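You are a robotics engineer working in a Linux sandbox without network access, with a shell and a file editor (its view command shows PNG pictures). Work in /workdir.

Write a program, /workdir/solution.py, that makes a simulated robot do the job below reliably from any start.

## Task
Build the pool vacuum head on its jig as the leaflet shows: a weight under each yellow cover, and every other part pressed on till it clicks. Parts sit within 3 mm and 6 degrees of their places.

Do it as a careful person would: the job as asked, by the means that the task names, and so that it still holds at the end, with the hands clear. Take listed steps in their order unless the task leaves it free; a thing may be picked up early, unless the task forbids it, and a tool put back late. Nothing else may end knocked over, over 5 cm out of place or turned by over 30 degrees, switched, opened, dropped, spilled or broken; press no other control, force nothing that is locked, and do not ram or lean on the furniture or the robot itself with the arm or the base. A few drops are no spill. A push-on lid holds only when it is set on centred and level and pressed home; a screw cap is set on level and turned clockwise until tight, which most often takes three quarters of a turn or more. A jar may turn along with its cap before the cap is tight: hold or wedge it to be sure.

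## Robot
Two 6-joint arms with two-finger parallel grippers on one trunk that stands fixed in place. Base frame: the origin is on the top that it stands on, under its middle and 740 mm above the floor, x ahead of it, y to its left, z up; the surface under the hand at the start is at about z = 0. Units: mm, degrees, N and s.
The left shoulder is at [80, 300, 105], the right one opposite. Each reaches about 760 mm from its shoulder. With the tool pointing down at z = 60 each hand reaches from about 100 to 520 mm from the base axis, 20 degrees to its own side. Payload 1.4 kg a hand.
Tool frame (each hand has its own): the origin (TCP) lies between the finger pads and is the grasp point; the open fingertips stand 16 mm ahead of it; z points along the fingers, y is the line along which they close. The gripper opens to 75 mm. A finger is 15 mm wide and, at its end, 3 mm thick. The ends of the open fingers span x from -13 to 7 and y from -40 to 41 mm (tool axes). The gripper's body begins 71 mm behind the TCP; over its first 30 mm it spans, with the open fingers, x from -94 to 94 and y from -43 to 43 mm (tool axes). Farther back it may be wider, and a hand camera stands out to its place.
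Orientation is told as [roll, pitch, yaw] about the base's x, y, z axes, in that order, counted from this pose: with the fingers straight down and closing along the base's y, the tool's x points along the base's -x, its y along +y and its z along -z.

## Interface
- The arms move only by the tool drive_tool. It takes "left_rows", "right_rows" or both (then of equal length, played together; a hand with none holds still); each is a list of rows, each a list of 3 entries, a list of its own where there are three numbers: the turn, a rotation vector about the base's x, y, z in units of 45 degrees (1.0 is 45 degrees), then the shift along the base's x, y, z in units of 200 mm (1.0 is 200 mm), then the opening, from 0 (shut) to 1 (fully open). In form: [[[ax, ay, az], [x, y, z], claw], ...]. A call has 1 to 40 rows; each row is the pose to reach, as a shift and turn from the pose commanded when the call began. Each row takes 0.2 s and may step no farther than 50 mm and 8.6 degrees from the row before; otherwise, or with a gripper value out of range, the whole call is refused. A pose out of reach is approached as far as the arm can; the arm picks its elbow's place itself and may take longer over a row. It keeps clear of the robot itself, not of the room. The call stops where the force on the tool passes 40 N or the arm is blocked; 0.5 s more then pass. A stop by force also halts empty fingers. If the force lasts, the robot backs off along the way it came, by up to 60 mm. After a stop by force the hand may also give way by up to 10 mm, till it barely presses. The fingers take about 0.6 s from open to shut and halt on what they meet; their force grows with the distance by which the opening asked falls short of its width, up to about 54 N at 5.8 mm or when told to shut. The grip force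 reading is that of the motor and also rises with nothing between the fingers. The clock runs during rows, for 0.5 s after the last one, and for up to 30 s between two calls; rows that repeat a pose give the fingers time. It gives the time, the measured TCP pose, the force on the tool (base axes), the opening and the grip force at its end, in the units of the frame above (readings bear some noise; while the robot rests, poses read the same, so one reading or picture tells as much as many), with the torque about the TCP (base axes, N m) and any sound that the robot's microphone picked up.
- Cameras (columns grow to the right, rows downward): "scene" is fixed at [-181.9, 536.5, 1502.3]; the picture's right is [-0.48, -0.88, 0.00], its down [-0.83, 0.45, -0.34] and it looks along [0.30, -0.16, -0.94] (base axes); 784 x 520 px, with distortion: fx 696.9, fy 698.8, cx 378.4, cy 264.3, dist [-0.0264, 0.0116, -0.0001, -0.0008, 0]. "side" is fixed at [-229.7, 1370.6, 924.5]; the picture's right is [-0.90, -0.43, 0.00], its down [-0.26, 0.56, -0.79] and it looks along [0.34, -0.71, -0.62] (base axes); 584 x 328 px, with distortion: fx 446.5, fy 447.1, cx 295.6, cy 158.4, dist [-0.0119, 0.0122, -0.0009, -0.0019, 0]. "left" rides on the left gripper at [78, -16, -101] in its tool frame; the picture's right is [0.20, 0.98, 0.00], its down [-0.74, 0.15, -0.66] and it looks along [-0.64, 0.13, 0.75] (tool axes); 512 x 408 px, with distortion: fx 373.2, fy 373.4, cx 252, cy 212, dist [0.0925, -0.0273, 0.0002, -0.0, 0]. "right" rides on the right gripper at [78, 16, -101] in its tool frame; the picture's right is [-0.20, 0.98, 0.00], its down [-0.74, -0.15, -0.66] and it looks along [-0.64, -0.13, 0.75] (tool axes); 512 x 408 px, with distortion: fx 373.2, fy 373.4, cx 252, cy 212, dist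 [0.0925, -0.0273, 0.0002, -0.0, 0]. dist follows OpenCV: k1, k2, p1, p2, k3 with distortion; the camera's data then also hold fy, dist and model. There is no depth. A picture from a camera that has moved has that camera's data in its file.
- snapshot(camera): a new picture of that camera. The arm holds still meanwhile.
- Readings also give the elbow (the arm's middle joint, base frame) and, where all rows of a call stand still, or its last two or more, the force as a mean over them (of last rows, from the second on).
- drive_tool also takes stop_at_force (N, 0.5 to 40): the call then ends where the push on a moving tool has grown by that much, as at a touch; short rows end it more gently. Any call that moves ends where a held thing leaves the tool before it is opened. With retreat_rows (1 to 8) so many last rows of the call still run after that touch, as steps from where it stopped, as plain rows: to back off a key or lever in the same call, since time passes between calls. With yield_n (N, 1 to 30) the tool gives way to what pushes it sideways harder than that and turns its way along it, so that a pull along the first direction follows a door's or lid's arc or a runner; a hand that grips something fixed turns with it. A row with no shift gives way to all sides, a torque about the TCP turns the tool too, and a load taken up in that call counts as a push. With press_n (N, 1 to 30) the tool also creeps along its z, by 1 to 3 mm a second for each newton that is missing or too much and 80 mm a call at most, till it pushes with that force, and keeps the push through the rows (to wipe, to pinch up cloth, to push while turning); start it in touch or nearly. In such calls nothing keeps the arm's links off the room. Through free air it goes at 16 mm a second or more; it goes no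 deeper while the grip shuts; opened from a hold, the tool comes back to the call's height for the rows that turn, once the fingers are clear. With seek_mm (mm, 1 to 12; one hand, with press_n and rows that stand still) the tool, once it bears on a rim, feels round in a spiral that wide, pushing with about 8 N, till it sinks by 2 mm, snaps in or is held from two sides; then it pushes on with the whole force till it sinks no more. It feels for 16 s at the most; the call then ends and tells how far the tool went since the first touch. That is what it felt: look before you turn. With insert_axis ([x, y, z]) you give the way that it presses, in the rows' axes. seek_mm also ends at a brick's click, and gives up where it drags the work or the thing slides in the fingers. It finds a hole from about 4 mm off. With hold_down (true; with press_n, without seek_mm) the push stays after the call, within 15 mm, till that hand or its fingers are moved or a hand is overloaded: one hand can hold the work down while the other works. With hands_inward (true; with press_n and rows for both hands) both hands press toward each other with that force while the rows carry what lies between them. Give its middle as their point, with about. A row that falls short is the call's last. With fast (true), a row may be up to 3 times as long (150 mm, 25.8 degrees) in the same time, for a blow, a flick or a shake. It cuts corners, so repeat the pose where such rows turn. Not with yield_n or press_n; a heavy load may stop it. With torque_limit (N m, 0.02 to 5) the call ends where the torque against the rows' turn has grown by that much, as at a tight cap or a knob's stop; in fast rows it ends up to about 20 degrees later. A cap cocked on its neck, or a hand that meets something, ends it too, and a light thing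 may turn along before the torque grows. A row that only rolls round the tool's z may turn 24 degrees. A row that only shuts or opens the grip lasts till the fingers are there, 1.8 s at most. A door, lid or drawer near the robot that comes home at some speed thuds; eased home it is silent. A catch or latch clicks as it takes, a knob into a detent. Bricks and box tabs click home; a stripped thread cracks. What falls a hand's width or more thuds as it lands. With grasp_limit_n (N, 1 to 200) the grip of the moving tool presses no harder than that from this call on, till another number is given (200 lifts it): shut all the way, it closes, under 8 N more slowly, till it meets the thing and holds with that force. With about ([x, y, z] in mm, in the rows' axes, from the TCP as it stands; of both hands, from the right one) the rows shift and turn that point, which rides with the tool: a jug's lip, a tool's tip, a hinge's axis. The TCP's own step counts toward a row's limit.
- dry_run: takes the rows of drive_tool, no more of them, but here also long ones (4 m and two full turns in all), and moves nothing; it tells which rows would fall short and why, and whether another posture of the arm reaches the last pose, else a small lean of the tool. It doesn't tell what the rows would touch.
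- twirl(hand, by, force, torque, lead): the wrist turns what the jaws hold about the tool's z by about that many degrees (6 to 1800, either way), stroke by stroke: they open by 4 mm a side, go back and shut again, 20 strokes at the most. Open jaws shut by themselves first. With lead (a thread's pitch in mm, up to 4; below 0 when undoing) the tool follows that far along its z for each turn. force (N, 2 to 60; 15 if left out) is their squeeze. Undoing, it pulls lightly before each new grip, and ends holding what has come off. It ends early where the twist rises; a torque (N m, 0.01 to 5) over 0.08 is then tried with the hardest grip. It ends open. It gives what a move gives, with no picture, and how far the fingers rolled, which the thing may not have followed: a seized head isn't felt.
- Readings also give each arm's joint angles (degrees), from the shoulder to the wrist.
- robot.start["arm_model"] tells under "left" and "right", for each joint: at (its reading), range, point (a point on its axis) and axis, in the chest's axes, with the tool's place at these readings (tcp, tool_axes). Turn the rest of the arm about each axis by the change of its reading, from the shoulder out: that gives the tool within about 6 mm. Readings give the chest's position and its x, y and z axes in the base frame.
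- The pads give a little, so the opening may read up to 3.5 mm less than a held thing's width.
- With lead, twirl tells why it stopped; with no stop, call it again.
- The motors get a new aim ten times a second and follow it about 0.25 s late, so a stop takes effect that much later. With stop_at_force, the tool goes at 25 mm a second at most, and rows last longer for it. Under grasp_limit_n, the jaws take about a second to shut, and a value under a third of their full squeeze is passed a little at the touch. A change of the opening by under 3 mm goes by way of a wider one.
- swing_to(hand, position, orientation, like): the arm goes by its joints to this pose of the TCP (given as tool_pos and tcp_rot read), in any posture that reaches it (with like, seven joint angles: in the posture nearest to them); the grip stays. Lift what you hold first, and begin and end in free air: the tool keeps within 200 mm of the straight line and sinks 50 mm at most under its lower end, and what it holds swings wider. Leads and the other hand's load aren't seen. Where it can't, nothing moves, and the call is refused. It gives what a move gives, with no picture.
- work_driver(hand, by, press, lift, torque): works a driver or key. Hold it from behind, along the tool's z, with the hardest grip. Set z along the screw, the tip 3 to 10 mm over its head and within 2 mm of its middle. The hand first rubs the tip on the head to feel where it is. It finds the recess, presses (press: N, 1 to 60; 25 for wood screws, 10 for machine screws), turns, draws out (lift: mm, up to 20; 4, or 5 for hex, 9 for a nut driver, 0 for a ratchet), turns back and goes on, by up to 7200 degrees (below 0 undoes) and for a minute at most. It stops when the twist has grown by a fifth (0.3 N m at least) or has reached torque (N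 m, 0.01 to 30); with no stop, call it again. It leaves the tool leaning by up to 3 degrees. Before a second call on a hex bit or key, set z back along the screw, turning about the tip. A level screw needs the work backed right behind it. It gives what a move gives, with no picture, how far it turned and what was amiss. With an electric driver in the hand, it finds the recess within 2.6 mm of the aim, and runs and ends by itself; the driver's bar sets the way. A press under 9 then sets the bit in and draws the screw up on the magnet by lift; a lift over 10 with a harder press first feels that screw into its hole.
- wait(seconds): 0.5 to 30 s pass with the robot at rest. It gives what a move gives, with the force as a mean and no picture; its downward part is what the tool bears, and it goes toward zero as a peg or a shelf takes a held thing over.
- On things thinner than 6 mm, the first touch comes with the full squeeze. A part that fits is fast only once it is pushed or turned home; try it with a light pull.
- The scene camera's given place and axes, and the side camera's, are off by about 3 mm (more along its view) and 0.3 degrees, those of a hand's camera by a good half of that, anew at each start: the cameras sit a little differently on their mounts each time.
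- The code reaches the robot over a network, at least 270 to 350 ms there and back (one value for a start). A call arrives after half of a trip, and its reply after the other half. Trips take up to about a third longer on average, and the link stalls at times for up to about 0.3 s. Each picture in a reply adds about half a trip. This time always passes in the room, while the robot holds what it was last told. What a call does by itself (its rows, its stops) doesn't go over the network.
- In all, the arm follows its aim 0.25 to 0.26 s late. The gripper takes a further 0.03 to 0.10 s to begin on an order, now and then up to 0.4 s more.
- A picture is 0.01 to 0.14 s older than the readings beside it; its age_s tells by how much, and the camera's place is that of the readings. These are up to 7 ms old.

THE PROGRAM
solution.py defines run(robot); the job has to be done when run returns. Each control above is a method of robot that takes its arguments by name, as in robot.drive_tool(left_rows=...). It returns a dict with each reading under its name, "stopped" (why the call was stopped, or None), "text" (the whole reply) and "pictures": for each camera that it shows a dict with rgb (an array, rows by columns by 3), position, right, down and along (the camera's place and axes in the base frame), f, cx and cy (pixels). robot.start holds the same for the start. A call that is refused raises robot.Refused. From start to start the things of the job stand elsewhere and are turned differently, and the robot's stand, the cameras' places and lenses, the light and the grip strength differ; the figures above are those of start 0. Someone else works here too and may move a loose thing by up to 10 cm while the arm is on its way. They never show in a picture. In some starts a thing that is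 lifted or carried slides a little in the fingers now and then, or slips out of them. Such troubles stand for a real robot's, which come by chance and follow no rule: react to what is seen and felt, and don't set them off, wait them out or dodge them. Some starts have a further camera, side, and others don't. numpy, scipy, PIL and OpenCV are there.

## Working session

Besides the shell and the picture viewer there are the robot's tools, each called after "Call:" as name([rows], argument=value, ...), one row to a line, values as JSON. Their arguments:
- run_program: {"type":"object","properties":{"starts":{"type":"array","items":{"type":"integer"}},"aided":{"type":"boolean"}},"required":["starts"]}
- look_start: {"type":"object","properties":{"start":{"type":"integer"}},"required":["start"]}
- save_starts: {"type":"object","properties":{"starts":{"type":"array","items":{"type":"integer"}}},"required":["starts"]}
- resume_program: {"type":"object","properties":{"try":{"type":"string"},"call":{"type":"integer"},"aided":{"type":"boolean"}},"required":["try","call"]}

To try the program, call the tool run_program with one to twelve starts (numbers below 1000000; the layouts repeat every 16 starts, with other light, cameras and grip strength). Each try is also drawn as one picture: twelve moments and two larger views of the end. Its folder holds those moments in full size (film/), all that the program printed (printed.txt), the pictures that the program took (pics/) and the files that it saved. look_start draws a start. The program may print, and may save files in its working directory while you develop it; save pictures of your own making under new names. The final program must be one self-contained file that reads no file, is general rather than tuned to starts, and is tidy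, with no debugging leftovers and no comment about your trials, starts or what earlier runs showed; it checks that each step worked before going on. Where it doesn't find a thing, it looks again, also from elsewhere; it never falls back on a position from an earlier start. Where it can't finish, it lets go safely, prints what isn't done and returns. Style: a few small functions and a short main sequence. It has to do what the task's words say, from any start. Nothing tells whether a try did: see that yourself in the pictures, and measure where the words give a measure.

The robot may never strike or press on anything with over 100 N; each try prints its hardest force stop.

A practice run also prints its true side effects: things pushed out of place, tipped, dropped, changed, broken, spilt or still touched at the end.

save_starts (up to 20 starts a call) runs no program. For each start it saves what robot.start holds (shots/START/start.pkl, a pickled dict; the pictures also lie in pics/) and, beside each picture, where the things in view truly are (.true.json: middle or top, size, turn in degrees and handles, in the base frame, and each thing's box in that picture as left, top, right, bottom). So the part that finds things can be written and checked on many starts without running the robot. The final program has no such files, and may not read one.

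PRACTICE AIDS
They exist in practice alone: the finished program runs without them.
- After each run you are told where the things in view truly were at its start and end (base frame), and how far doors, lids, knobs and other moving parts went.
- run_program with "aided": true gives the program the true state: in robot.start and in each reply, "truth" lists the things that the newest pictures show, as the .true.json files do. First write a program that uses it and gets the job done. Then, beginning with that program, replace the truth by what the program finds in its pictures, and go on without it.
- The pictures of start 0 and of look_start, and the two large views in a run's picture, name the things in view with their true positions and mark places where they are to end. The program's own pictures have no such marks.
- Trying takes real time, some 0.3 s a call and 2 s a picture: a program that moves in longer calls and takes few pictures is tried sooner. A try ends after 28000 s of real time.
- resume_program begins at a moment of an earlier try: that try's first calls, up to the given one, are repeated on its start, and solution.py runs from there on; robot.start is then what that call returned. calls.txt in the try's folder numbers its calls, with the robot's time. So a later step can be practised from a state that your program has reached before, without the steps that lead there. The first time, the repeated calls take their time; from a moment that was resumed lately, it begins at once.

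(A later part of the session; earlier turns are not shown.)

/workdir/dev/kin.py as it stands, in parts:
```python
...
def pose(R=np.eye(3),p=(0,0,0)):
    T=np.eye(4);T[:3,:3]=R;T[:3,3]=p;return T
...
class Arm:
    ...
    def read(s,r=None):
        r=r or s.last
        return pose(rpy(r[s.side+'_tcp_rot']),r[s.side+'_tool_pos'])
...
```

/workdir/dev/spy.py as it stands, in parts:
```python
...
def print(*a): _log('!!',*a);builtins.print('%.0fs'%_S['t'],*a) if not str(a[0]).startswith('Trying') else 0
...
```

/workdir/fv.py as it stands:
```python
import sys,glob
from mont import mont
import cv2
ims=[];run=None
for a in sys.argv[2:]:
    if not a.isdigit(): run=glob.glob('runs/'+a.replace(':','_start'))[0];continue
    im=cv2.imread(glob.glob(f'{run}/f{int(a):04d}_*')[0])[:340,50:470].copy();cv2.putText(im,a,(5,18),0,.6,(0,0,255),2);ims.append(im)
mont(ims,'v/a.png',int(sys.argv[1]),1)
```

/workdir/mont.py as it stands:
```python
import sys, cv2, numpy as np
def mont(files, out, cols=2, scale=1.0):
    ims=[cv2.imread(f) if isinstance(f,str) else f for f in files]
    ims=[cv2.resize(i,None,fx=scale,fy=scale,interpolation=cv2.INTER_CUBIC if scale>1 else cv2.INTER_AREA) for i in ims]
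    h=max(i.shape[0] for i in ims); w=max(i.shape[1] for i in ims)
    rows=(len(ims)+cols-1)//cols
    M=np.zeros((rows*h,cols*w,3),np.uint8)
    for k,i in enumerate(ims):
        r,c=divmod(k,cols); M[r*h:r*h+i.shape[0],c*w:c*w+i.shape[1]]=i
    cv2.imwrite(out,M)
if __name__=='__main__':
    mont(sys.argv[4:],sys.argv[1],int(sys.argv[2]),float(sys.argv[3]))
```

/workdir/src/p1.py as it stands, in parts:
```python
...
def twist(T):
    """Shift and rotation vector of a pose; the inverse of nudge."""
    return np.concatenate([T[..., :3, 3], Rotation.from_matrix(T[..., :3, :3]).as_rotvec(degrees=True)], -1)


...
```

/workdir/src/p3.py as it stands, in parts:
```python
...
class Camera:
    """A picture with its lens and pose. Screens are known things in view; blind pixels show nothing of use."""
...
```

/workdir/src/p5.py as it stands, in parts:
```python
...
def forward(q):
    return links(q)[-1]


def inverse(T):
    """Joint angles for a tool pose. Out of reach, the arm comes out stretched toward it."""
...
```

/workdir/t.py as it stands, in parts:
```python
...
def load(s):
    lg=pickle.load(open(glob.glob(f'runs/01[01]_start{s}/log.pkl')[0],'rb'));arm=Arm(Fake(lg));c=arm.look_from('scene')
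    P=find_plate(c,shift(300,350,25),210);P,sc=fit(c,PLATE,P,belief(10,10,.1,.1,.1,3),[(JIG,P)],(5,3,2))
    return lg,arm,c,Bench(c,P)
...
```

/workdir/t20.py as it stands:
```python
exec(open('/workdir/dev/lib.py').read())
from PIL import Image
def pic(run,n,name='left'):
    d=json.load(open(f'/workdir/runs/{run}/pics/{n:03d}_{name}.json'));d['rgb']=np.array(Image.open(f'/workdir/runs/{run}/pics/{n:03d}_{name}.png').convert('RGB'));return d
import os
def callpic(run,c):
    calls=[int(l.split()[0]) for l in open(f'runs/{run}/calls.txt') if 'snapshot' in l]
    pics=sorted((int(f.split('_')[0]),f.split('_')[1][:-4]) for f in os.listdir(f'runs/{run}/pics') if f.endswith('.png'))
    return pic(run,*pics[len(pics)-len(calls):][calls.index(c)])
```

```bash
cd /workdir; cat src/p7.py; cat dev/spy.py dev/exp.py dev/lib.py
```

```text
# ---------------------------------------------------------------- looking

# x, y, z from the plate's middle, yaw, pitch, roll
PLATE_VIEWS = ((0, -20, 110, 0, 3, 0), (-20, 100, 100, 75, 10, 0), (0, -60, 90, 60, 10, -5), (20, -60, 120, -10, -12, 10),
               (5, -110, 100, -70, 20, 5), (-10, 20, 100, -75, 22, -4), (0, 130, 100, -50, 15, 0), (10, 60, 80, 20, 10, -12))


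def belief_along(frame, X, *spreads):
    """A belief about X whose spreads are given along the axes of another frame."""
    axes = np.kron(np.eye(2), frame[:3, :3].T @ X[:3, :3])
    return axes.T @ belief(*spreads) @ axes


def find_bench(arm):
    """Lifts the arm out of the scene camera's way, and finds the plate and what lies around it."""
    arm.follow([np.r_[arm.joints[0], TUCKED]])
    for lookout in LOOKOUTS * 2:
        arm.follow([lookout])
        camera = arm.look_from('scene')
        plate = find_plate(camera, shift(300, 350, PLATE_TOP), 210)
        plate, score = fit(camera, PLATE, plate, belief(10, 10, .1, .1, .1, 3), [(JIG, plate)], (5, 3, 2))
        if score > .3:
            bench = Bench(camera, plate)
            bench.take_stock(camera)
            return bench
    raise Setback('the base plate was not found')


def calibrate(arm, bench):
    """Learns from views of the plate where the hand truly is."""
    sights = []
    for x, y, z, yaw, pitch, roll in PLATE_VIEWS:
        q = arm.calibration.joints(shift(*bench.plate[:3, 3] + [x, y, z]) @ turn(z=yaw) @ turn(y=pitch) @ turn(x=roll) @ DOWN)
        if leeway(q) < 2 or arm.clearance(q, 75, bench.relief(), 22) < 15:
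            continue
        travel(arm, bench, q)
        camera = arm.look()
        for _, finger, _ in fingers(75).solids:
            camera.blind_to(apply(arm.tool, finger.points))
        seen = find_plate(camera, bench.plate, 45)
        seen, score = fit(camera, PLATE, seen, belief(20, 20, 8, 3, 3, 5), [(JIG, seen), *bench.things()], (20, 12, 8, 5, 3, 2))
        if score > .45:
            sights.append((arm.joints, bench.plate @ inv(seen) @ camera.pose))
            arm.calibration = Calibration.solve(sights)
    if len(sights) < 3:
        raise Setback('too few clear views of the plate')


def measure(arm, bench, part, reach=0):
    """Corrects a loose part's pose by the hand camera, searching as far as the reach."""
    camera, kind = arm.look(), part.kind
    guesses = [part.pose]
    if reach:
        guesses += [X for _, X in search(camera, kind, part.pose[:3, 3], reach, bench.ground)[:3]]
        guesses = [X @ turn(z=roll) for X in guesses for roll in ((0, -35, 35) if kind is HANDLE else (0,))]
    X, score = max((fit(camera, kind.shape, X, belief_along(ORIGIN, X, 10, 10, 4, 5, 5, 10), bench.around(X, part),
                        (12, 8, 5, 3, 2) if reach else (8, 5, 3, 2)) for X in guesses), key=lambda found: found[1])
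    if score < .33:
        bench.loose.remove(part)
        bench.ghosts.append(part)
        raise Setback(f'the {kind.name} is not where it was seen')
    part.pose, part.measured = X, True


def sweep(arm, bench, kind):
    """Goes over the bench with the hand camera till it finds a part of this kind."""
    for azimuth, radius in product((60, 35, 10, -15, -40, -65, 85), (260, 400, 560)):
        with suppress(Setback):
            travel(arm, bench, viewpoint(arm, bench, apply(BASE @ turn(z=azimuth), [radius, 0, -90]), 320))
            bench.take_stock(arm.look())
        if bench.parts(kind):
            return


def survey(arm, bench):
    """Brings the bench up to date, looking from elsewhere as long as parts are missing."""
    for lookout in LOOKOUTS:
        travel(arm, bench, lookout)
        camera = arm.look_from('scene')
        bench.forget_moved(camera)
        bench.take_stock(camera)
        if not any(map(bench.missing, KINDS)):
            break
    kind, _ = bench.vacant()[0]
    if not bench.parts(kind):
        bench.ghosts.clear()
        sweep(arm, bench, kind)
    for handle in bench.parts(HANDLE):
        if not handle.measured:
            travel(arm, bench, viewpoint(arm, bench, handle.pose[:3, 3], 270))
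            measure(arm, bench, handle, 45)


def sight_seat(arm, bench):
    """Finds the held part and the plate in one picture; corrects the one's pose and gives the other's."""
    camera, held, tool = arm.look(), arm.held, arm.tool
    shape, scenery = held.kind.shape, bench.around(tool)

    def fit_slid(x, z, swing):
        X = tool @ shift(x, 0, z + 11) @ turn(y=swing) @ shift(z=-11) @ held.pose
        return fit(camera, shape, X, belief_along(tool, X, 5, 1.2, 5, 2.5, 8, 2.5), scenery, (12, 8, 5, 3, 2))

    X = tool @ held.pose
    X, score = fit(camera, shape, X, belief_along(tool, X, .7, .7, .5, .7, .5, .7), scenery, (5, 3, 2))
    slides = product((0, -9, 9), (0, -7, 7), (0, -16, 16)) if score < .5 else [(0, 0, 0)]
    slid = max((fit_slid(*slide) for slide in slides), key=lambda found: found[1])
    if slid[1] > score + .08:
        X, score = slid
    plate, plate_score = fit(camera, PLATE, bench.plate, belief(4, 4, 3, 1, 1, 1.5), [(shape, X), *scenery[1:]], (12, 8, 5, 3, 2))
    if min(score, plate_score) < .3:
        raise Setback(f'the {held.kind.name} or its seat is not seen well')
    held.pose = inv(tool) @ X
    return plate


# ---------------------------------------------------------------- handling

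def hover(arm, bench, tool):
    travel(arm, bench, raised(arm.calibration.joints(tool), HOVER))


def widest_opening(arm, bench, move):
    q, relief = arm.calibration.joints(move.tool), bench.relief(move.part)
    openings = np.minimum(move.grip.width + abs(move.skew) / 2 + np.array([24, 16, 8]), 75)
    return next((opening for opening in openings if arm.clearance(q, opening, relief, 2) > 0), openings[-1])


def pick(arm, bench, move):
    """Takes a part after two looks at it, and gives the move as it turned out."""
    part, name = move.part, move.part.kind.name
    arm.opening = widest_opening(arm, bench, move)
    hover(arm, bench, move.tool)
    measure(arm, bench, part, 30)
    move = best_pick(arm, bench, part, move.onward, move.stops)
    if move.cost == np.inf:
        raise Setback(f'the {name} lies otherwise than it seemed')
    arm.opening = widest_opening(arm, bench, move)
    hover(arm, bench, move.tool)
    grip = inv(part.pose) @ move.tool
    over = apply(part.pose, part.kind.shape.points)[:, 2].max() + 8 - apply(move.tool, [0, 0, 16])[2]
    for _ in range(2):
        arm.settle(shift(z=over) @ part.pose @ grip, 1)
        before = part.pose
        measure(arm, bench, part)
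        if apart(before, part.pose) < 4:
            break
    arm.settle(shift(z=over) @ part.pose @ grip, 1)
    if norm(arm.settle(part.pose @ grip)) > 4:
        raise Setback(f'the fingers do not get down beside the {name}')
    arm.set_jaws(0)
    bench.loose.remove(part)
    if not -5 < arm.gap - move.grip.width < 4 + abs(move.skew) / 2:
        raise Setback(f'the fingers missed the {name}')
    pose = inv(arm.tool) @ part.pose
    arm.held, arm.held_width = Part(part.kind, shift(y=-pose[1, 3]) @ pose), arm.gap
    arm.move(shift(z=HOVER) @ arm.tool)
    return move


def landing(arm, bench, poses, steadiness=0):
    """The best tool pose that brings the held part to one of these poses; steadiness favours the present turn."""
    twins = arm.held.kind.twins[::3 if len(poses) > 1 and len(arm.held.kind.twins) > 4 else 1]
    tools = (np.array(poses)[:, None] @ twins @ inv(arm.held.pose)).reshape(-1, 4, 4)
    costs = effort(arm, bench, bench.relief(), tools, min(arm.gap, 70), 3) + steadiness * angle(tools, arm.tool)
    if not np.isfinite(costs).any():
        raise Setback(f'the {arm.held.kind.name} cannot be placed as it is held')
    return tools[costs.argmin()]


def lower(arm, goal, height, lag):
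    """Goes down from a height over the goal till a click, or till the hand stays this far behind; gives the height aimed at."""
    while not arm.clicked and height > -12:
        height -= 1.5
        miss = arm.move(shift(z=height) @ goal)
        if -miss[2] > lag:
            break
        if height > arm.held.kind.entry:
            arm.lead += np.clip(.7 * miss, -1, 1) * [1, 1, .5]
    return height


def wiggle(arm):
    """Feels round in a small spiral, so that a part that bears on a rim slips in."""
    arm.play([shift(k / 9 * np.cos(k), k / 9 * np.sin(k)) @ arm.command for k in range(1, 23)] + [arm.command])


def let_go(arm):
    """Opens a little and rises; gives the part that was left."""
    part, arm.held = Part(arm.held.kind, arm.tool @ arm.held.pose), None
    arm.set_jaws(arm.gap + 10)
    arm.move(shift(z=HOVER) @ arm.tool)
    return part


def put_down(arm, bench, poses):
    goal = landing(arm, bench, poses)
    hover(arm, bench, goal)
    arm.settle(shift(z=7) @ goal, 1)
    arm.clicked = False
    arm.move(shift(z=lower(arm, goal, 7, 1.8) + 1.5) @ goal)
    bench.loose.append(let_go(arm))


def line_up(arm, bench, seat):
    """Brings the held part just over its seat till two looks agree; gives the tool pose that seats it."""
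    plate = sight_seat(arm, bench)
    goal = plate @ inv(bench.plate) @ landing(arm, bench, [bench.plate @ seat], .1)
    if angle(goal, arm.tool) > 10:
        hover(arm, bench, goal)
    for _ in range(4):
        arm.settle(shift(z=arm.held.kind.entry + 7) @ goal, 1)
        goals = sight_seat(arm, bench) @ seat @ arm.held.kind.twins @ inv(arm.held.pose)
        before, goal = goal, goals[angle(goals, goal).argmin()]
        if norm((goal - before)[:2, 3]) < 1.5 and angle(goal, before) < 2.5:
            break
    return goal


def press_home(arm, goal):
    """Lowers the held part into its seat; tells whether it clicked or, if it has no catch, sank."""
    kind = arm.held.kind
    arm.clicked = False
    height = lower(arm, goal, kind.entry + 7, 2.8 if kind.clicks else 2)
    if not arm.clicked:
        wiggle(arm)
    proud = (arm.tool - goal)[2, 3]
    if not kind.clicks:
        return proud < 2.6
    lower(arm, goal, height, 7 if proud < 6 else 4)
    return arm.clicked


def check_seated(arm, bench, part, seat):
    """A part with a catch must not have popped out, and one without must be seen in its seat; else it counts as loose."""
    seated = arm.clicked
    if not part.kind.clicks:
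        camera, scenery = arm.look(), bench.around(part.pose)
        part.pose, score = fit(camera, part.kind.shape, part.pose, belief(4, 4, 3, 4, 4, 4), scenery)
        plate, _ = fit(camera, PLATE, bench.plate, belief(4, 4, 3, 1, 1, 1.5), [(part.kind.shape, part.pose), *scenery[1:]], (12, 8, 5, 3, 2))
        seated = score > .3 and apart(part.pose, plate @ seat) < 2.6 and angle(part.pose @ part.kind.twins, plate).min() < 3.5
    if not seated:
        bench.loose.append(part)
        raise Setback(f'the {part.kind.name} does not sit in its seat')


def insert(arm, bench, seat):
    kind = arm.held.kind
    hover(arm, bench, landing(arm, bench, [bench.plate @ seat]))
    for _ in range(3):
        goal = line_up(arm, bench, seat)
        if press_home(arm, goal):
            part = let_go(arm)
            check_seated(arm, bench, part, seat)
            bench.seated.append(Part(kind, bench.plate @ seat))
            return
        arm.move(shift(z=kind.entry + 15) @ goal)
    raise Setback(f'the {kind.name} does not go home')


def recover(arm, bench):
    """Lifts the hand, and puts down what it holds: steadily if it can, else as it hangs."""
    bench.shunned.append(arm.tool)
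    with suppress(Setback):
        if not arm.held and not arm.opening:
            arm.set_jaws(arm.gap + 10)
        arm.move(shift(z=HOVER) @ arm.tool)
    with suppress(Setback):
        if arm.held:
            put_down(arm, bench, bench.resting_poses(arm.held.kind))
    with suppress(Setback):
        if arm.held:
            kind, hanging = arm.held.kind, DOWN @ shift(*-arm.held.pose[:3, 3]) @ arm.held.pose
            put_down(arm, bench, [spot @ shift(z=kind.height(hanging) + 8) @ hanging for spot in bench.free_spots(kind)])


# ---------------------------------------------------------------- the job

def advance(arm, bench):
    """One move: a part to the next seat, or to the table on its way there."""
    if arm.held:
        raise Setback(f'the {arm.held.kind.name} is still in the hand')
    survey(arm, bench)
    kind, seat = bench.vacant()[0]
    move = pick(arm, bench, next_move(arm, bench, kind, bench.plate @ seat))
    if move.stop is None:
        insert(arm, bench, seat)
    else:
        put_down(arm, bench, [move.stop])


def assemble(arm, bench):
    """Goes on till all seats are filled, or fourteen moves in a row have filled none."""
    best = idle = 0
    while bench.vacant() and idle < 14:
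        try:
            advance(arm, bench)
        except Setback as why:
            print(f'Trying again: {why}.')
            recover(arm, bench)
        best, idle = (len(bench.seated), 0) if len(bench.seated) > best else (best, idle + 1)


def run(robot):
    arm = Arm(robot)
    try:
        bench = find_bench(arm)
        calibrate(arm, bench)
    except Setback as why:
        print(f'Nothing is built: {why}.')
        return
    assemble(arm, bench)
    with suppress(Setback):
        travel(arm, bench, LOOKOUTS[0])
    left = Counter(kind.name for kind, _ in bench.vacant())
    print('Not fitted: ' + ', '.join(f'{count} x {name}' for name, count in left.items()) if left else 'The vacuum head is built.')
# development harness: logs every step, keeps the pictures and the winning fits
import traceback,builtins
_G=globals();_S=dict(fits=[],n=0,t=0,cam=None,truth=None)
def _log(*a): builtins.print(*a,file=_S['f'],flush=True)
def print(*a): _log('!!',*a);builtins.print('%.0fs'%_S['t'],*a) if not str(a[0]).startswith('Trying') else 0
def _wrap(name,after=None,before=None):
    f=_G[name]
    def g(*a,**k):
        if before: before(*a,**k)
        _S['fits']=[] if name in('measure','sight_seat','check_seated') else _S['fits'];r=None
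        try: r=f(*a,**k);return r
        finally:
            if after: after(r,*a,**k)
    _G[name]=g
_fit=fit
def fit(camera,shape,X,prior,others=(),*a,**k):
    r=_fit(camera,shape,X,prior,others,*a,**k);_S['fits'].append((camera,shape,X,r[0],r[1],others))
    if shape is PLATE and _S.get('cal'): _S['calfits'].append('%.2f'%r[1])
    return r
def _name(sh): return next((k for k,v in _G.items() if v is sh or getattr(v,'shape',0) is sh and isinstance(v,Kind)),None)
def _shown(tag,arm):
    im=None;o=[];keep=[]
    for sh in dict.fromkeys(f[1] for f in _S['fits']):
        F=[f for f in _S['fits'] if f[1] is sh];c,_,X0,X,sc,others=max(F,key=lambda f:f[4])
        if tag=='seat' and sh is not PLATE:
            c,_,X0,X,sc,others=min(F,key=lambda f:abs(f[3]-arm.tool@arm.held.pose).sum());o+=['(%.2f %.2f)'%(F[0][4],max(f[4] for f in F[1:]))]
        im=draw(c,sh,X,others,im=im,z=1);keep.append((_name(sh),F[0][2],X,[(_name(s),Y) for s,Y in others]))
        o+=['%.2f/%d'%(sc,len(F)),(X-F[0][2])[:3,3].round(1),twist(X@inv(F[0][2]))[3:].round(1)]
    if im is not None: cv2.imwrite('f%04d_%s.jpg'%(_S['n'],tag),im);pickle.dump((c.pose,arm.tool,arm.gap,keep),open('f%04d.pkl'%_S['n'],'wb'))
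    _log('  #%d'%_S['n'],tag,*o)
_wrap('measure',lambda r,arm,b,p,*a:_shown('m_'+p.kind.name[:3],arm))
_wrap('sight_seat',lambda r,arm,b:_shown('seat',arm))
_wrap('check_seated',lambda r,arm,b,p,s:_shown('check',arm))
_wrap('calibrate',lambda r,arm,b:(_S.update(cal=0),_log('cal',*_S['calfits'],twist(inv(BASE)@arm.calibration.stand@BASE),arm.calibration.offsets)),lambda *a:_S.update(cal=1,calfits=[]))
_wrap('survey',lambda r,arm,b:_log('%.0fs cpu %.0f call %d survey'%(_S['t'],time.process_time(),_S['n']),[b.missing(k) for k in KINDS],'seated',len(b.seated)))
def _mv(m): return None if m is None else '%s at %s like %.2f cost %.0f w %d skew %d q %s stop %s'%(m.part.kind.name,m.part.pose[:3,3].round(),m.part.likeness,m.cost,m.grip.width,m.skew,inverse(m.tool).round(),None if m.stop is None else (m.stop[:3,3].round(),m.stop[2,:3].round(1)))
_wrap('next_move',lambda r,*a:_log(' plan',_mv(r)))
_wrap('pick',lambda r,arm,*a:_log(' picked',_mv(r),'gap',arm.gap))
_wrap('press_home',lambda r,arm,g:_log(' pressed',arm.held and arm.held.kind.name,r,(arm.tool-g)[:3,3].round(1),'lead',arm.lead.round(1),'lags',*_S['lags']),lambda *a:_S.update(lags=[]))
_wrap('put_down',lambda r,arm,*a:_log(' put down lags',*_S['lags']),lambda *a:_S.update(lags=[]))
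_wrap('wiggle',lambda *a:_S['lags'].append('W'))
_move=Arm.move;_S['lags']=[]
def _m(self,*a,**k):
    c=self.clicked;r=_move(self,*a,**k);_S['lags'].append('%.1f'%-r[2]+('*' if self.clicked and not c else ''));return r
Arm.move=_m
_look=Arm.look
def _l(self):
    n,b=_S['n'],self.reading;c=_look(self)
    if _S['n']>n+1: _log('  look x%d moved %.1f %.1f'%(_S['n']-n,apart(b,self.reading),angle(b,self.reading)))
    return c
Arm.look=_l
class _Robot:
    def __init__(s,r): s.r=r;s.start=r.start;s.Refused=r.Refused
    def drive_tool(s,**k):
        _S['n']+=1;r=s.r.drive_tool(**k);_S['t']=r['time'];_S['last']=r
        x={a:v for a,v in r.items() if not a.startswith(('left_','right_','chest','left joints','right joints','stopped in')) and a not in('text','time','truth','pictures') and v and v!='snap'}
        F=norm(r['left_ft_force'])
        if x or F>25: _log('  call',_S['n'],x,'F',r['left_ft_force'],'at',r['left_tool_pos'])
        return r
    def snapshot(s,**k):
        _S['n']+=1;return s.r.snapshot(**k)
_run=run
def run(robot):
    _S['f']=open('out.txt','w');t0=time.time()
    try: _run(_Robot(robot))
    except Exception: _log(traceback.format_exc());raise
    finally: _log('real',time.strftime('%H:%M:%S',time.gmtime(t0)),time.strftime('%H:%M:%S'))
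exec(open('/workdir/dev/lib.py').read())
exec(open('/workdir/dev/spy.py').read())
import glob
for f in sorted(glob.glob('/workdir/src/p[1-9].py')): exec(compile(open(f).read(),f,'exec'))
import sys,pickle,time,json;sys.path.insert(0,'/workdir')
from mont import mont
np.set_printoptions(precision=2,suppress=True,linewidth=170)
def draw(cam,shape,X,others=(),z=2,im=None,crop=0):
    if im is None: im=cv2.resize(cam.rgb[...,::-1].clip(0,255).astype(np.uint8),None,fx=z,fy=z,interpolation=cv2.INTER_CUBIC)
    E=visible_edges(cam,shape,X,others,False)
    if len(E.points):
        _,e,w=seek_edges(cam,E,X,2)
        for p,g in zip((cam.project(apply(X,E.points))+.5)*z-.5,(w>.2)&(abs(e)<1.2)): cv2.circle(im,tuple((p*16).astype(int).tolist()),12,(0,255,0) if g else (0,0,255),-1,cv2.LINE_AA,4)
    if crop: im=cv2.getRectSubPix(im,(crop*z,crop*z),tuple((cam.project(X[:3,3])*z).tolist()))
    return im
```

```bash
cd /workdir; ls runs | tail -12; cat runs/015_start34/out.txt | cut -c1-260 | awk 'NR>0' | grep -n "" | sed -n '95,200p' | sed 's/.stops so far[^}]*}/}/' | head -130
```

```text
012_start28
012_start31
013_start32
014_start35
014_start39
014_start40
015_start33
015_start34
015_start36
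015_start37
015_start38
015_start41
95: plan wheel at [401. 355.  19.] like 0.69 cost 1 w 14 skew 0 q [-10.  28.  88.  64.  90.   9.] stop None
96:  #319 m_whe 0.91/4 [ 1.1  1.3 -1.2] [3.9 2.8 4.6]
97:  #322 m_whe 0.76/1 [ 0.1 -0.8  0.1] [ 0.3 -0.2 -0.1]
98: picked wheel at [402. 355.  18.] like 0.69 cost 2 w 14 skew 0 q [-8. 26. 90. 62. 95. 15.] stop None gap 13.0
99:  #330 seat (0.79 0.83) 0.79/2 [-0.2 -0.1 -0.1] [ 0.2  0.  -0. ] 0.69/1 [ 1.1  0.2 -0. ] [ 0.  -0.1 -0.1]
100:  #333 seat (0.82 0.76) 0.82/2 [ 0.1 -0.   0. ] [ 0.1  0.  -0.1] 0.68/1 [ 0.5  0.9 -0.3] [0.  0.1 0.1]
101: pressed wheel True [ 0.  -0.1  0.4] lead [ 0.2  0.9 -0.5] lags -0.3 -0.6 -0.0 -0.8 -0.0 0.2 0.3 -0.3 -0.3 -0.3 0.0 -0.7*
102:  #347 check
103:657s cpu 94 call 349 survey [0, 0, 0, 0, 0] seated 10
104: plan wheel at [307. 569.  19.] like 0.58 cost 1 w 14 skew 0 q [-43.  30.  85.  65.  90. -36.] stop None
105:  #351 m_whe 0.83/4 [ 1.6  2.3 -0.9] [  2.7  -7.9 173.9]
106:  #356 m_whe 0.71/1 [ 1.1 -1.3  0.9] [0.4 0.  0.4]
107: picked wheel at [310. 570.  19.] like 0.58 cost 7 w 14 skew 0 q [-59.   3. 128.  20.  57. -52.] stop None gap 12.8
108:  #362 seat (0.78 0.82) 0.78/2 [ 0.2 -0.  -0. ] [-0.2  0.   0.1] 0.73/1 [ 1.1  1.1 -0.8] [0.4 0.1 0.3]
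109:  #365 seat (0.83 0.87) 0.83/2 [ 0.1 -0.1  0. ] [-0.3  0.   0. ] 0.71/1 [ 1.3  0.3 -0.7] [0.4 0.3 0. ]
110: pressed wheel True [0.2 0.3 0. ] lead [ 0.2  0.7 -0.7] lags -0.1 0.1 -0.5 -0.1 0.2 0.3 0.1 0.4 -0.0 -0.0 -0.5 -0.9*
111:  #379 check
112:707s cpu 98 call 381 survey [0, 0, 0, 0, 0] seated 11
113: plan wheel at [157. 649.  19.] like 0.56 cost 2 w 14 skew 0 q [-70.  29.  85.  65.  90. -36.] stop None
114:  #383 m_whe 0.88/4 [0.5 3.4 0.5] [ 4.1  3.2 -4. ]
115:  #387 m_whe 0.83/1 [ 1.1 -0.4  0.2] [ 0.2 -0.2 -0.4]
116: picked wheel at [159. 652.  20.] like 0.56 cost 3 w 14 skew 0 q [-69.  24.  94.  57.  92. -39.] stop None gap 13.0
117:  #394 seat (0.79 0.80) 0.79/2 [-0.2 -0.2  0. ] [0.1 0.  0.1] 0.75/1 [ 1.4  1.4 -1. ] [0.3 0.2 0.2]
118:  #396 seat (0.86 0.84) 0.86/2 [0.  0.  0.1] [0.1 0.  0. ] 0.73/1 [ 1.5  1.  -1. ] [0.5 0.3 0. ]
119: pressed wheel True [ 0.4 -0.9 -0.1] lead [ 0.9 -0.1 -0.3] lags -0.3 0.1 0.4 0.7 -0.0 0.1 -0.3 -0.0 0.4 0.6 1.1 1.3 0.4*
120:  #411 check
121:754s cpu 101 call 413 survey [0, 0, 0, 0, 0] seated 12
122: plan wheel at [161. 753.  19.] like 0.66 cost 2 w 14 skew 0 q [-78.  43.  62.  64.  96.  27.] stop None
123:  #415 m_whe 0.78/4 [ 0.2  3.7 -0.1] [ 1.  -4.4  0.7]
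124:  #418 m_whe 0.71/1 [ 0.7  0.  -0.2] [ 0.3 -0.2 -0.2]
125: picked wheel at [162. 757.  19.] like 0.66 cost 3 w 14 skew 0 q [-79.  42.  65.  61.  91.  27.] stop None gap 12.6
126:  #428 seat (0.58 0.72) 0.72/2 [-1.7 -0.6  3.1] [-1.1  0.8 -0.1] 0.71/1 [ 0.9  0.4 -0.2] [-0.3 -0.   0.1]
127:  #431 seat (0.80 0.78) 0.80/2 [-0.1 -0.  -0. ] [-0.1 -0.   0. ] 0.74/1 [ 0.9  1.  -0.2] [-0.2 -0.   0.2]
128: pressed wheel True [-0.1  0.   1.6] lead [ 0.2  0.9 -1.2] lags 0.4 0.9 0.4 0.2 -0.1 -0.3 -0.5 -0.3 0.0 -0.3 0.7 0.5*
129:  #445 check
130:805s cpu 105 call 447 survey [0, 0, 0, 0, 0] seated 13
131: plan wheel at [379. 812.  19.] like 0.70 cost 24 w 38 skew 0 q [-60.  67.  26.  56.  81. -14.] stop (array([ 66., 650.,  19.]), array([0., 0., 1.]))
132:  look x2 moved 2.9 0.7
133:  #450 m_whe 0.80/4 [ 6.  10.2  3.2] [ 3.  -3.7  3.6]
134:  #456 m_whe 0.26/1 [ 0.9 -2.3 -1. ] [-2.4 -0.4  1.1]
135: picked None gap 62.0
136:!! Trying again: the wheel is not where it was seen.
137:846s cpu 118 call 462 survey [0, 0, 1, 0, 0] seated 13
138: plan wheel at [500. 682.  19.] like 0.66 cost 27 w 38 skew 0 q [-43.  70.  19.  66.  78. -14.] stop (array([ 66., 650.,  19.]), array([0., 0., 1.]))
139:  #464 m_whe 0.48/4 [15.2  9.3  7.2] [ 1.3 -3.2 -6.6]
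140:  #468 m_whe 0.11/1 [ 4.7  0.4 -2.2] [-0.4  0.4 -4.6]
141: picked None gap 62.0
142:!! Trying again: the wheel is not where it was seen.
143:883s cpu 130 call 474 survey [0, 0, 1, 0, 0] seated 13
144: plan wheel at [500. 682.  19.] like 0.66 cost 28 w 38 skew 0 q [-43.  70.  19.  66.  78. -14.] stop (array([ 66., 650.,  19.]), array([0., 0., 1.]))
145:  look x2 moved 32.6 5.1
146:  #477 m_whe 0.86/4 [12.5  7.3  3.1] [ 1.3 -3.8 -5.8]
147:  #484 m_whe 0.29/1 [ 1.4 -0.4 -0.1] [-1.6  2.5  2.4]
148: picked None gap 62.0
149:!! Trying again: the wheel is not where it was seen.
150:  call 485 {'stopped': 'stopped in row 2 (left hand): the force on the tool passed its limit at 40 N (the readings are from after the stop); the commanded pose is now the measured one', 'left hand out of reach, approached as far as the arm can': "row 2 (row 2:
151:  call 486 {} F [-3.3, 3.0, 3.3] at [-244.6, 557.1, 228.0]
152:  call 488 {} F [2.9, -0.9, 2.4] at [358.7, 195.4, 228.2]
153:  call 489 {} F [-1.0, 1.4, -4.0] at [275.3, 87.7, 224.8]
154:  call 491 {} F [-2.1, -1.4, -1.4] at [382.4, 609.9, 172.4]
155:  #492 m_han 0.61/12 [  7.8  11.4 -21.3] [ -43.3  -39.  -150.3]
156:941s cpu 154 call 492 survey [0, 0, 2, 0, 0] seated 13
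157: plan wheel at [482. 814.  19.] like 0.70 cost 9 w 14 skew 0 q [-41.  76.  17.  47. 133.  39.] stop None
158:  call 493 {'stopped': 'stopped in row 20 (left hand): the force on the tool passed its limit at 40 N (the readings are from after the stop); the commanded pose is now the measured one', } F [2.4, 1.1, -2.9] at [464.4, 7
159: picked None gap 38.0
160:!! Trying again: stopped in row 20 (left hand): the force on the tool passed its limit at 40 N (the readings are from after the stop); the commanded pose is now the measured one.
161:  call 494 {'stopped': 'stopped in row 4 (left hand): the force on the tool passed its limit at 40 N (the readings are from after the stop); the commanded pose is now the measured one', } F [8.0, 6.7, -0.5] at [452.8, 76
162:  call 495 {'stopped': 'stopped in row 2 (left hand): the force on the tool passed its limit at 40 N (the readings are from after the stop); the commanded pose is now the measured one', } F [-1.1, -0.2, -6.2] at [444.7, 
163:955s cpu 155 call 495 survey [0, 0, 2, 0, 0] seated 13
164:!! Trying again: stopped in row 2 (left hand): the force on the tool passed its limit at 40 N (the readings are from after the stop); the commanded pose is now the measured one.
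165:  call 496 {'stopped': 'stopped in row 4 (left hand): the force on the tool passed its limit at 40 N (the readings are from after the stop); the commanded pose is now the measured one', } F [7.1, 5.5, 1.3] at [434.0, 748
166:  call 497 {} F [-2.5, 2.3, 2.8] at [-246.2, 558.6, 222.0]
167:  call 499 {} F [0.2, -0.1, -0.4] at [357.5, 192.6, 226.3]
168:  call 500 {} F [2.9, -2.5, 4.1] at [275.7, 88.8, 223.3]
169:970s cpu 156 call 501 survey [0, 0, 2, 0, 0] seated 13
170: plan wheel at [482. 814.  19.] like 0.70 cost 10 w 14 skew 0 q [-41.  76.  17.  47. 133.  39.] stop None
171:  call 502 {'stopped': 'stopped in row 24 (left hand): the force on the tool passed its limit at 40 N (the readings are from after the stop); the commanded pose is now the measured one', } F [-16.0, -13.8, -6.2] at [439.
172: picked None gap 38.0
173:!! Trying again: stopped in row 24 (left hand): the force on the tool passed its limit at 40 N (the readings are from after the stop); the commanded pose is now the measured one.
174:  call 503 {'stopped': 'stopped in row 4 (left hand): the force on the tool passed its limit at 40 N (the readings are from after the stop); the commanded pose is now the measured one', } F [-0.8, 0.0, -2.5] at [424.6, 7
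175:  call 504 {} F [-4.1, 3.7, 2.7] at [-241.5, 559.6, 226.7]
176:  call 506 {} F [4.0, -1.0, 2.9] at [356.9, 194.7, 228.1]
177:  call 507 {} F [2.2, -2.7, 3.6] at [275.1, 91.1, 227.6]
178:  call 509 {} F [3.1, 1.0, 2.1] at [380.9, 615.4, 151.5]
179:  #510 m_han 0.71/12 [-1.1  3.8  1.9] [ -49.     1.6 -170. ]
180:1006s cpu 166 call 510 survey [0, 0, 2, 0, 0] seated 13
181: plan wheel at [482. 814.  19.] like 0.70 cost 10 w 14 skew 0 q [-41.  76.  17.  47. 133.  39.] stop None
182:  call 511 {'stopped': 'stopped in row 20 (left hand): the force on the tool passed its limit at 40 N (the readings are from after the stop); the commanded pose is now the measured one', } F [-28.0, -22.5, -15.7] at [468
183: picked None gap 38.0
184:!! Trying again: stopped in row 20 (left hand): the force on the tool passed its limit at 40 N (the readings are from after the stop); the commanded pose is now the measured one.
185:  call 512 {'stopped': 'stopped in row 3 (left hand): the force on the tool passed its limit at 40 N (the readings are from after the stop); the commanded pose is now the measured one', } F [-18.1, -15.1, -10.4] at [462.
186:  call 513 {'stopped': 'stopped in row 2 (left hand): the force on the tool passed its limit at 40 N (the readings are from after the stop); the commanded pose is now the measured one', } F [-9.3, -7.2, -6.8] at [455.2,
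187:1018s cpu 167 call 513 survey [0, 0, 2, 0, 0] seated 13
188:!! Trying again: stopped in row 2 (left hand): the force on the tool passed its limit at 40 N (the readings are from after the stop); the commanded pose is now the measured one.
189:  call 514 {'stopped': 'stopped in row 4 (left hand): the force on the tool passed its limit at 40 N (the readings are from after the stop); the commanded pose is now the measured one', } F [-12.8, -10.1, -9.3] at [446.
190:  call 515 {} F [-3.7, 5.5, 3.8] at [-243.6, 561.3, 231.2]
191:  call 517 {} F [2.8, -0.5, 0.2] at [356.6, 194.1, 235.8]
192:  call 518 {} F [2.7, -2.1, 2.3] at [274.4, 88.8, 230.8]
193:1034s cpu 168 call 519 survey [0, 0, 2, 0, 0] seated 13
194: plan wheel at [482. 814.  19.] like 0.70 cost 13 w 14 skew 0 q [-41.  76.  17.  47. 133.  39.] stop None
195:  call 520 {} F [-7.3, -6.5, -0.9] at [476.7, 792.1, 103.2]
196:  #521 m_whe 0.86/4 [12.2 11.1  4.5] [ -7.7  -0.5 178.4]
197:  call 522 {'stopped': 'stopped in row 2 (left hand): the force on the tool passed its limit at 40 N (the readings are from after the stop); the commanded pose is now the measured one', } F [8.5, 7.0, -0.7] at [472.7, 7
198: picked None gap 38.0
199:!! Trying again: stopped in row 2 (left hand): the force on the tool passed its limit at 40 N (the readings are from after the stop); the commanded pose is now the measured one.
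200:  call 523 {'stopped': 'stopped in row 4 (left hand): the force on the tool passed its limit at 40 N (the readings are from after the stop); the commanded pose is now the measured one', } F [-13.9, -11.3, -7.1] at [458.
```

View /workdir/start0/pics/000_scene.png

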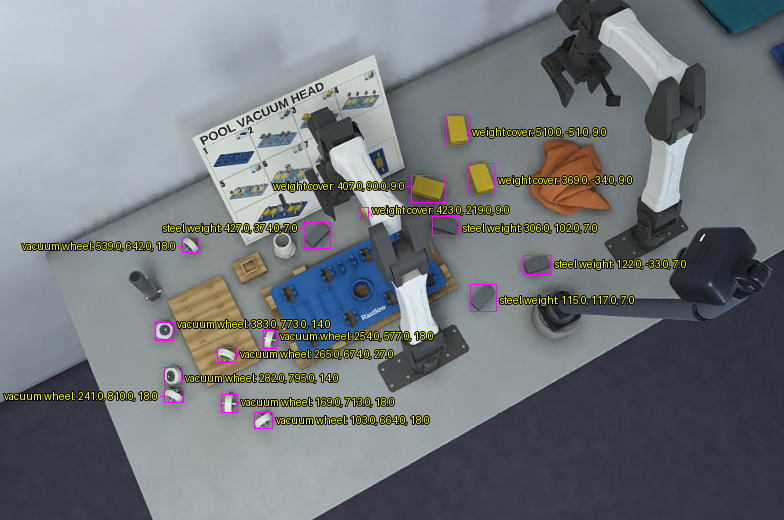

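```bash
cd /workdir; python fv.py 3 015:34 450 456 464 468 477 484; sed -n '200,260p' runs/015_start34/out.txt | cut -c1-200 | grep -v "force on the tool" | head -50; grep -n "485" runs/015_start34/out.txt | cut -c1-900 | head -2
```

```text
  call 524 {'stops so far': '13, the hardest at 40 N'} F [-3.1, 3.6, 3.0] at [-249.1, 559.1, 222.8]
  call 526 {'stops so far': '13, the hardest at 40 N'} F [4.5, -0.4, 3.5] at [355.6, 191.4, 227.4]
  call 527 {'stops so far': '13, the hardest at 40 N'} F [-1.3, 0.6, -2.1] at [273.9, 89.6, 223.0]
1060s cpu 170 call 528 survey [0, 0, 1, 0, 0] seated 13
 plan wheel at [482. 814.  19.] like 0.70 cost 32 w 14 skew -26 q [-47.  73.  17.  49. 106.  18.] stop (array([ 66., 650.,  19.]), array([0., 0., 1.]))
  call 529 {'stops so far': '13, the hardest at 40 N'} F [-4.8, -5.2, 1.1] at [468.6, 799.2, 101.9]
  look x3 moved 9.8 1.3
  #532 m_whe 0.77/4 [10.  10.3  2.2] [ 1.6 -4.7 -0.3]
  call 533 {'stops so far': '13, the hardest at 40 N'} F [-6.4, -8.6, -1.4] at [475.1, 820.5, 83.7]
  call 534 {'stops so far': '13, the hardest at 40 N'} F [3.9, 7.2, 0.7] at [475.6, 820.8, 70.4]
  call 535 {'stops so far': '13, the hardest at 40 N'} F [-6.2, -7.4, -2.0] at [476.1, 822.2, 74.8]
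  call 536 {'stops so far': '13, the hardest at 40 N'} F [7.5, 10.2, -0.5] at [477.1, 822.2, 73.4]
  call 537 {'stops so far': '13, the hardest at 40 N'} F [2.7, 5.0, -0.5] at [477.2, 821.0, 71.6]
  call 538 {'stops so far': '13, the hardest at 40 N'} F [-7.5, -10.9, -1.1] at [478.2, 823.2, 75.3]
  #539 m_whe 0.16/1 [-0.6  0.5  0. ] [ 0.  -3.   4.9]
 picked None gap 68.9
!! Trying again: the wheel is not where it was seen.
  call 540 {'stops so far': '13, the hardest at 40 N'} F [-1.6, -1.5, -3.3] at [470.0, 811.4, 95.3]
  call 541 {'stops so far': '13, the hardest at 40 N'} F [2.4, -2.1, -2.8] at [-247.8, 555.3, 209.6]
  call 543 {'stops so far': '13, the hardest at 40 N'} F [1.1, -0.5, 0.8] at [352.8, 194.3, 211.7]
  call 544 {'stops so far': '13, the hardest at 40 N'} F [0.6, -1.1, 1.9] at [270.1, 86.2, 211.6]
1105s cpu 182 call 545 survey [0, 0, 2, 0, 0] seated 13
 plan wheel at [494. 825.  24.] like 0.70 cost 11 w 14 skew 0 q [-42.  76.  17.  44. 129.  40.] stop None
  call 546 {'stops so far': '13, the hardest at 40 N'} F [-5.6, -5.0, -1.2] at [484.6, 801.3, 96.2]
  look x3 moved 11.3 1.8
  #549 m_whe 0.77/4 [-0.1 -0.7  0.2] [ 0.2 -0.1  0.3]
  call 550 {'stops so far': '13, the hardest at 40 N'} F [-1.1, -1.2, 2.8] at [481.9, 798.5, 96.4]
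  call 551 {'stops so far': '13, the hardest at 40 N'} F [8.3, 6.7, 2.4] at [486.1, 800.1, 70.4]
 picked None gap 37.7
1123s cpu 183 call 554 survey [0, 0, 2, 0, 0] seated 13
  call 555 {'stops so far': '16, the hardest at 40 N'} F [6.9, 6.2, 1.1] at [431.9, 752.2, 149.4]
  call 556 {'stops so far': '16, the hardest at 40 N'} F [-4.6, 3.0, 2.1] at [-244.3, 556.4, 221.9]
  call 558 {'stops so far': '16, the hardest at 40 N'} F [0.5, 1.2, -2.2] at [355.7, 195.7, 221.6]
  call 559 {'stops so far': '16, the hardest at 40 N'} F [-0.7, 1.9, -3.8] at [273.5, 88.1, 219.0]
  call 561 {'stops so far': '16, the hardest at 40 N'} F [2.9, 2.3, 1.6] at [311.3, 416.6, 186.0]
  call 562 {'stops so far': '16, the hardest at 40 N'} F [0.0, 0.6, -0.1] at [273.7, 476.4, 182.1]
  call 564 {'stops so far': '16, the hardest at 40 N'} F [1.7, 1.4, 2.3] at [171.6, 569.5, 174.8]
  call 565 {'stops so far': '16, the hardest at 40 N'} F [-4.8, -2.7, -2.9] at [176.4, 587.5, 187.0]
1156s cpu 186 call 566 survey [0, 0, 1, 0, 0] seated 13
 plan wheel at [486. 819.  19.] like 0.59 cost 4 w 14 skew 0 q [-50.  61.  44.  28.  92.   2.] stop None
  call 567 {'stops so far': '16, the hardest at 40 N'} F [6.7, 7.5, 1.3] at [469.6, 804.4, 101.8]
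  #568 m_whe 0.73/4 [-2.9  0.3 -0.4] [-2.6 -4.3 -3.4]
  call 569 {'stops so far': '16, the hardest at 40 N'} F [7.1, 9.3, 1.7] at [463.5, 805.1, 97.6]
  call 570 {'stops so far': '16, the hardest at 40 N'} F [5.4, 9.5, 1.4] at [464.0, 805.8, 75.0]
  call 571 {'stops so far': '16, the hardest at 40 N'} F [-3.8, -6.3, -0.5] at [463.9, 808.0, 76.9]
  call 572 {'stops so far': '16, the hardest at 40 N'} F [2.0, 1.6, -0.7] at [463.9, 807.4, 74.7]
  #573 m_whe 0.68/1 [ 1.3 -1.9  0. ] [-0.2 -0.   0.1]
  call 574 {'stops so far': '16, the hardest at 40 N'} F [-0.2, 0.1, -0.2] at [465.0, 806.1, 75.6]
  call 575 {'stops so far': '16, the hardest at 40 N'} F [1.5, 1.2, 2.0] at [464.1, 805.7, 55.2]
  call 576 {'stops so far': '16, the hardest at 40 N'} F [-7.4, -9.9, -0.7] at [465.1, 805.8, 53.8]
150:  call 485 {'stopped': 'stopped in row 2 (left hand): the force on the tool passed its limit at 40 N (the readings are from after the stop); the commanded pose is now the measured one', 'left hand out of reach, approached as far as the arm can': "row 2 (row 2: the arm can't take that pose from this posture; short by 9.0 mm and 2.0 degrees)", 'stops so far': '1, the hardest at 40 N'} F [-0.1, 0.0, -5.0] at [487.6, 676.2, 36.3]
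261: picked wheel at [485. 817.  19.] like 0.59 cost 5 w 14 skew 0 q [-53.  59.  47.  25.  84.   2.] stop None gap 12.8
```

View /workdir/v/a.png

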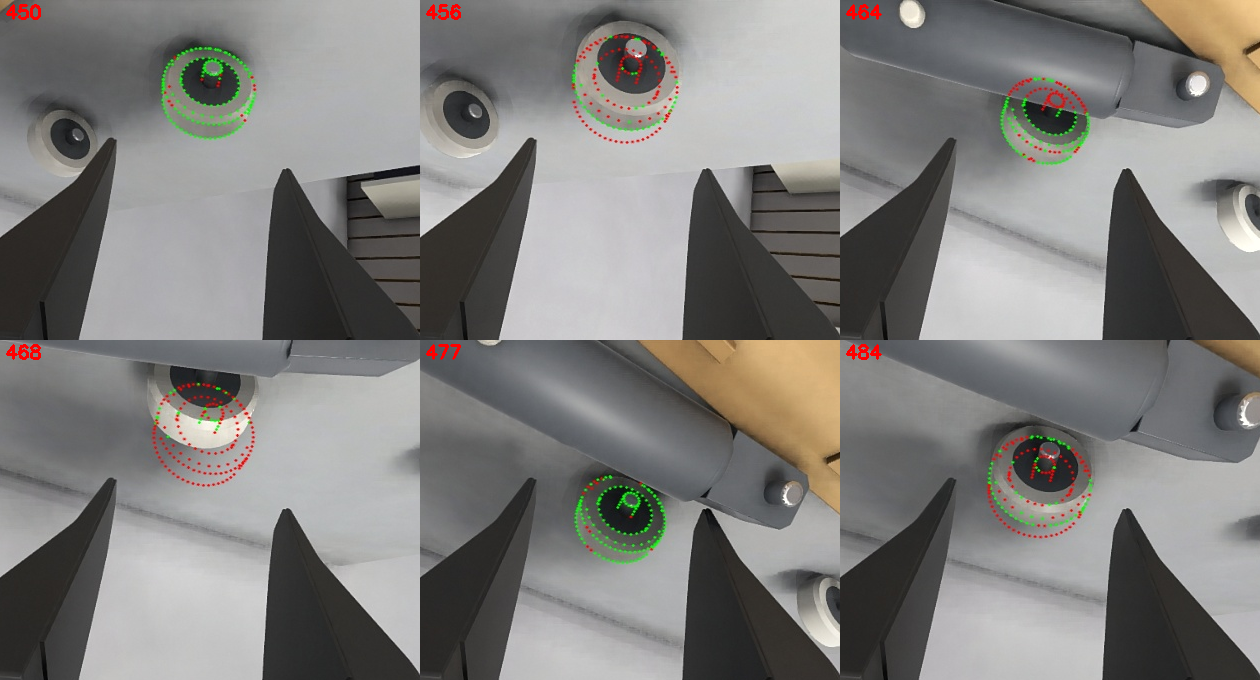

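```bash
cd /workdir; ls runs/015_start34 | grep -v '^f0' ; sed -n '448,458p' runs/015_start34/calls.txt | cut -c1-300; ls runs/015_start34/pics | sed -n '120,135p'; cat t21.py; cat t16.py; cat fv.py
```

```text
calls.txt
film
film.png
out.txt
pics
printed.txt
solution.py
448 821.3 s drive_tool
449 821.7 s snapshot
450 822.3 s snapshot
451 825.4 s drive_tool
452 826.7 s drive_tool
453 827.8 s drive_tool
454 828.9 s drive_tool
455 829.9 s drive_tool
456 830.4 s snapshot
457 832.4 s drive_tool
458 837.4 s drive_tool
278_left.png
281_left.json
281_left.png
295_scene.json
295_scene.png
298_left.json
298_left.png
301_left.json
301_left.png
308_left.json
308_left.png
311_left.json
311_left.png
324_scene.json
324_scene.png
326_left.json
exec(open('t20.py').read())
def cam_at(run,n,pose,tool,gap):
    c=Camera(callpic(run,n));c.pose=pose;c.screens=[(fingers(round(gap)),tool)];c.blind[360:]=1;return c
def hviews(run):
    X,cams=pickle.load(open(f'runs/{run}/handle.pkl','rb'));return X,[cam_at(run,n,p,t,g) for p,t,g,n in cams]
def shape_of(n):
    v=globals().get(n);return v.shape if isinstance(v,Kind) else v
def logged(run,n):
    pose,tool,gap,keep=pickle.load(open(f'runs/{run}/f{n:04d}.pkl','rb'))
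    return cam_at(run,n,pose,tool,gap),tool,[(shape_of(a),X0,X,[(shape_of(s),Y) for s,Y in o if s]) for a,X0,X,o in keep]
from t import *
def fake(s):
    P,L=pickle.load(open(f'v/B{s}.pkl','rb'));lg=pickle.load(open(glob.glob(f'runs/01[01]_start{s}/log.pkl')[0],'rb'))
    B=Bench(Camera(lg[0]['pic']),P);B.loose=[Part(KINDS[k],X,l) for k,X,l in L];return Arm(Fake(lg)),B
if __name__=='__main__':
  for s in map(int,sys.argv[1:]):
    arm,B=fake(s);out=[];t=time.time()
    for k in KINDS:
        out.append(k.name[:3])
        for seat in k.seats:
            S=B.plate@shift(*seat);o=''
            for n in range(5):
                try: m=next_move(arm,B,k,S)
                except Setback as e: o+='FAIL'+str([p.pose[:2,3].round().tolist() for p in B.loose if p.kind is k]);break
                o+=('' if m.part.kind is k else m.part.kind.name[:3])+'%.0f'%m.cost
                if m.stop is None: B.loose.remove(m.part);B.seated.append(Part(k,S));break
                m.part.pose=m.stop;o+='(%d,%d)>'%(m.skew,m.grip.width)
            out.append(o)
    print(s-16,'%.0fs'%(time.time()-t),' '.join(out),flush=True)
import sys,glob
from mont import mont
import cv2
ims=[];run=None
for a in sys.argv[2:]:
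    if not a.isdigit(): run=glob.glob('runs/'+a.replace(':','_start'))[0];continue
    im=cv2.imread(glob.glob(f'{run}/f{int(a):04d}_*')[0])[:340,50:470].copy();cv2.putText(im,a,(5,18),0,.6,(0,0,255),2);ims.append(im)
mont(ims,'v/a.png',int(sys.argv[1]),1)
```

```bash
cd /workdir; cat > t24.py <<'E'
exec(open('t21.py').read().split("if __name__")[0])
run='015_start34'
for n in (450,456,464,468,477,484,521,532,539,549,568,573):
    p=callpic(run,n);c=Camera(p);T=c.pose@inv(MOUNT);pose,tool,gap,keep=pickle.load(open(f'runs/{run}/f{n:04d}.pkl','rb'))
    print(n,inverse(T),'age',p.get('age_s'),'resid',twist(inv(T)@forward(inverse(T))),keep[0][1][:3,3],keep[0][2][:3,3])
E
python t24.py 2>&1 | tail -14; cat t20.py | head -20; cat runs/015_start34/pics/326_left.json | head -c 900
```

```text
450 [-60.22  62.22  22.95  59.16  83.08 -13.23] age 0.047 resid [ 0.  0. -0. -0.  0. -0.] [378.73 812.34  19.2 ] [384.68 822.55  22.44]
456 [-60.18  54.33  42.61  42.25  83.52  -9.47] age 0.029 resid [ 0.  0.  0. -0. -0. -0.] [384.68 822.55  22.44] [385.53 820.25  21.4 ]
464 [-43.7   62.06  22.24  65.57  79.75 -13.14] age 0.022 resid [-0.  0.  0. -0.  0. -0.] [499.77 681.75  19.2 ] [514.96 691.09  26.38]
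468 [-43.32  52.94  43.6   46.08  77.76 -18.99] age 0.042 resid [-0.  0.  0. -0. -0.  0.] [514.96 691.09  26.38] [519.68 691.52  24.14]
477 [-43.53  64.4   23.35  66.24  80.01 -13.08] age 0.028 resid [ 0.  0.  0. -0. -0. -0.] [499.77 681.75  19.2 ] [512.3  689.06  22.3 ]
484 [-42.8   63.64  26.11  59.29  79.9  -18.63] age 0.04 resid [-0.  0.  0. -0.  0.  0.] [512.3  689.06  22.3 ] [513.7  688.64  22.22]
521 [-41.1   65.78  24.59  42.87 134.7   39.94] age 0.025 resid [-0.  0.  0. -0.  0. -0.] [481.9  813.96  19.2 ] [494.12 825.08  23.68]
532 [-47.44  64.68  22.97  46.66 107.36  17.98] age 0.028 resid [-0. -0.  0.  0. -0. -0.] [481.9  813.96  19.2 ] [491.85 824.24  21.41]
539 [-53.85  65.74  28.29  35.29  72.68 -29.35] age 0.035 resid [-0. -0. -0.  0.  0. -0.] [491.85 824.24  21.41] [491.3  824.69  21.41]
549 [-42.29  67.37  24.17  41.49 130.03  40.14] age 0.024 resid [ 0. -0. -0.  0. -0. -0.] [494.12 825.08  23.68] [494.01 824.35  23.89]
568 [-50.14  53.73  45.66  27.62  93.78   2.56] age 0.026 resid [ 0. -0.  0. -0. -0.  0.] [486.37 818.72  19.2 ] [483.49 819.05  18.8 ]
573 [-52.72  52.4   54.5   19.44  85.93   2.47] age 0.044 resid [ 0. -0. -0.  0. -0.  0.] [483.49 819.05  18.8 ] [484.83 817.11  18.81]
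exec(open('/workdir/dev/lib.py').read())
from PIL import Image
def pic(run,n,name='left'):
    d=json.load(open(f'/workdir/runs/{run}/pics/{n:03d}_{name}.json'));d['rgb']=np.array(Image.open(f'/workdir/runs/{run}/pics/{n:03d}_{name}.png').convert('RGB'));return d
import os
def callpic(run,c):
    calls=[int(l.split()[0]) for l in open(f'runs/{run}/calls.txt') if 'snapshot' in l]
    pics=sorted((int(f.split('_')[0]),f.split('_')[1][:-4]) for f in os.listdir(f'runs/{run}/pics') if f.endswith('.png'))
    return pic(run,*pics[len(pics)-len(calls):][calls.index(c)])
{"position": [119.7, 441.4, 186.5], "right": [-0.9654, -0.2606, 0.004], "down": [-0.1794, 0.6756, 0.7151], "along": [-0.189, 0.6896, -0.6991], "f": 373.2, "cx": 252.0, "cy": 212.0, "fy": 373.4, "dist": [0.0925, -0.0273, 0.0002, -0.0, 0], "model": "radial", "age_s": 0.032}
```

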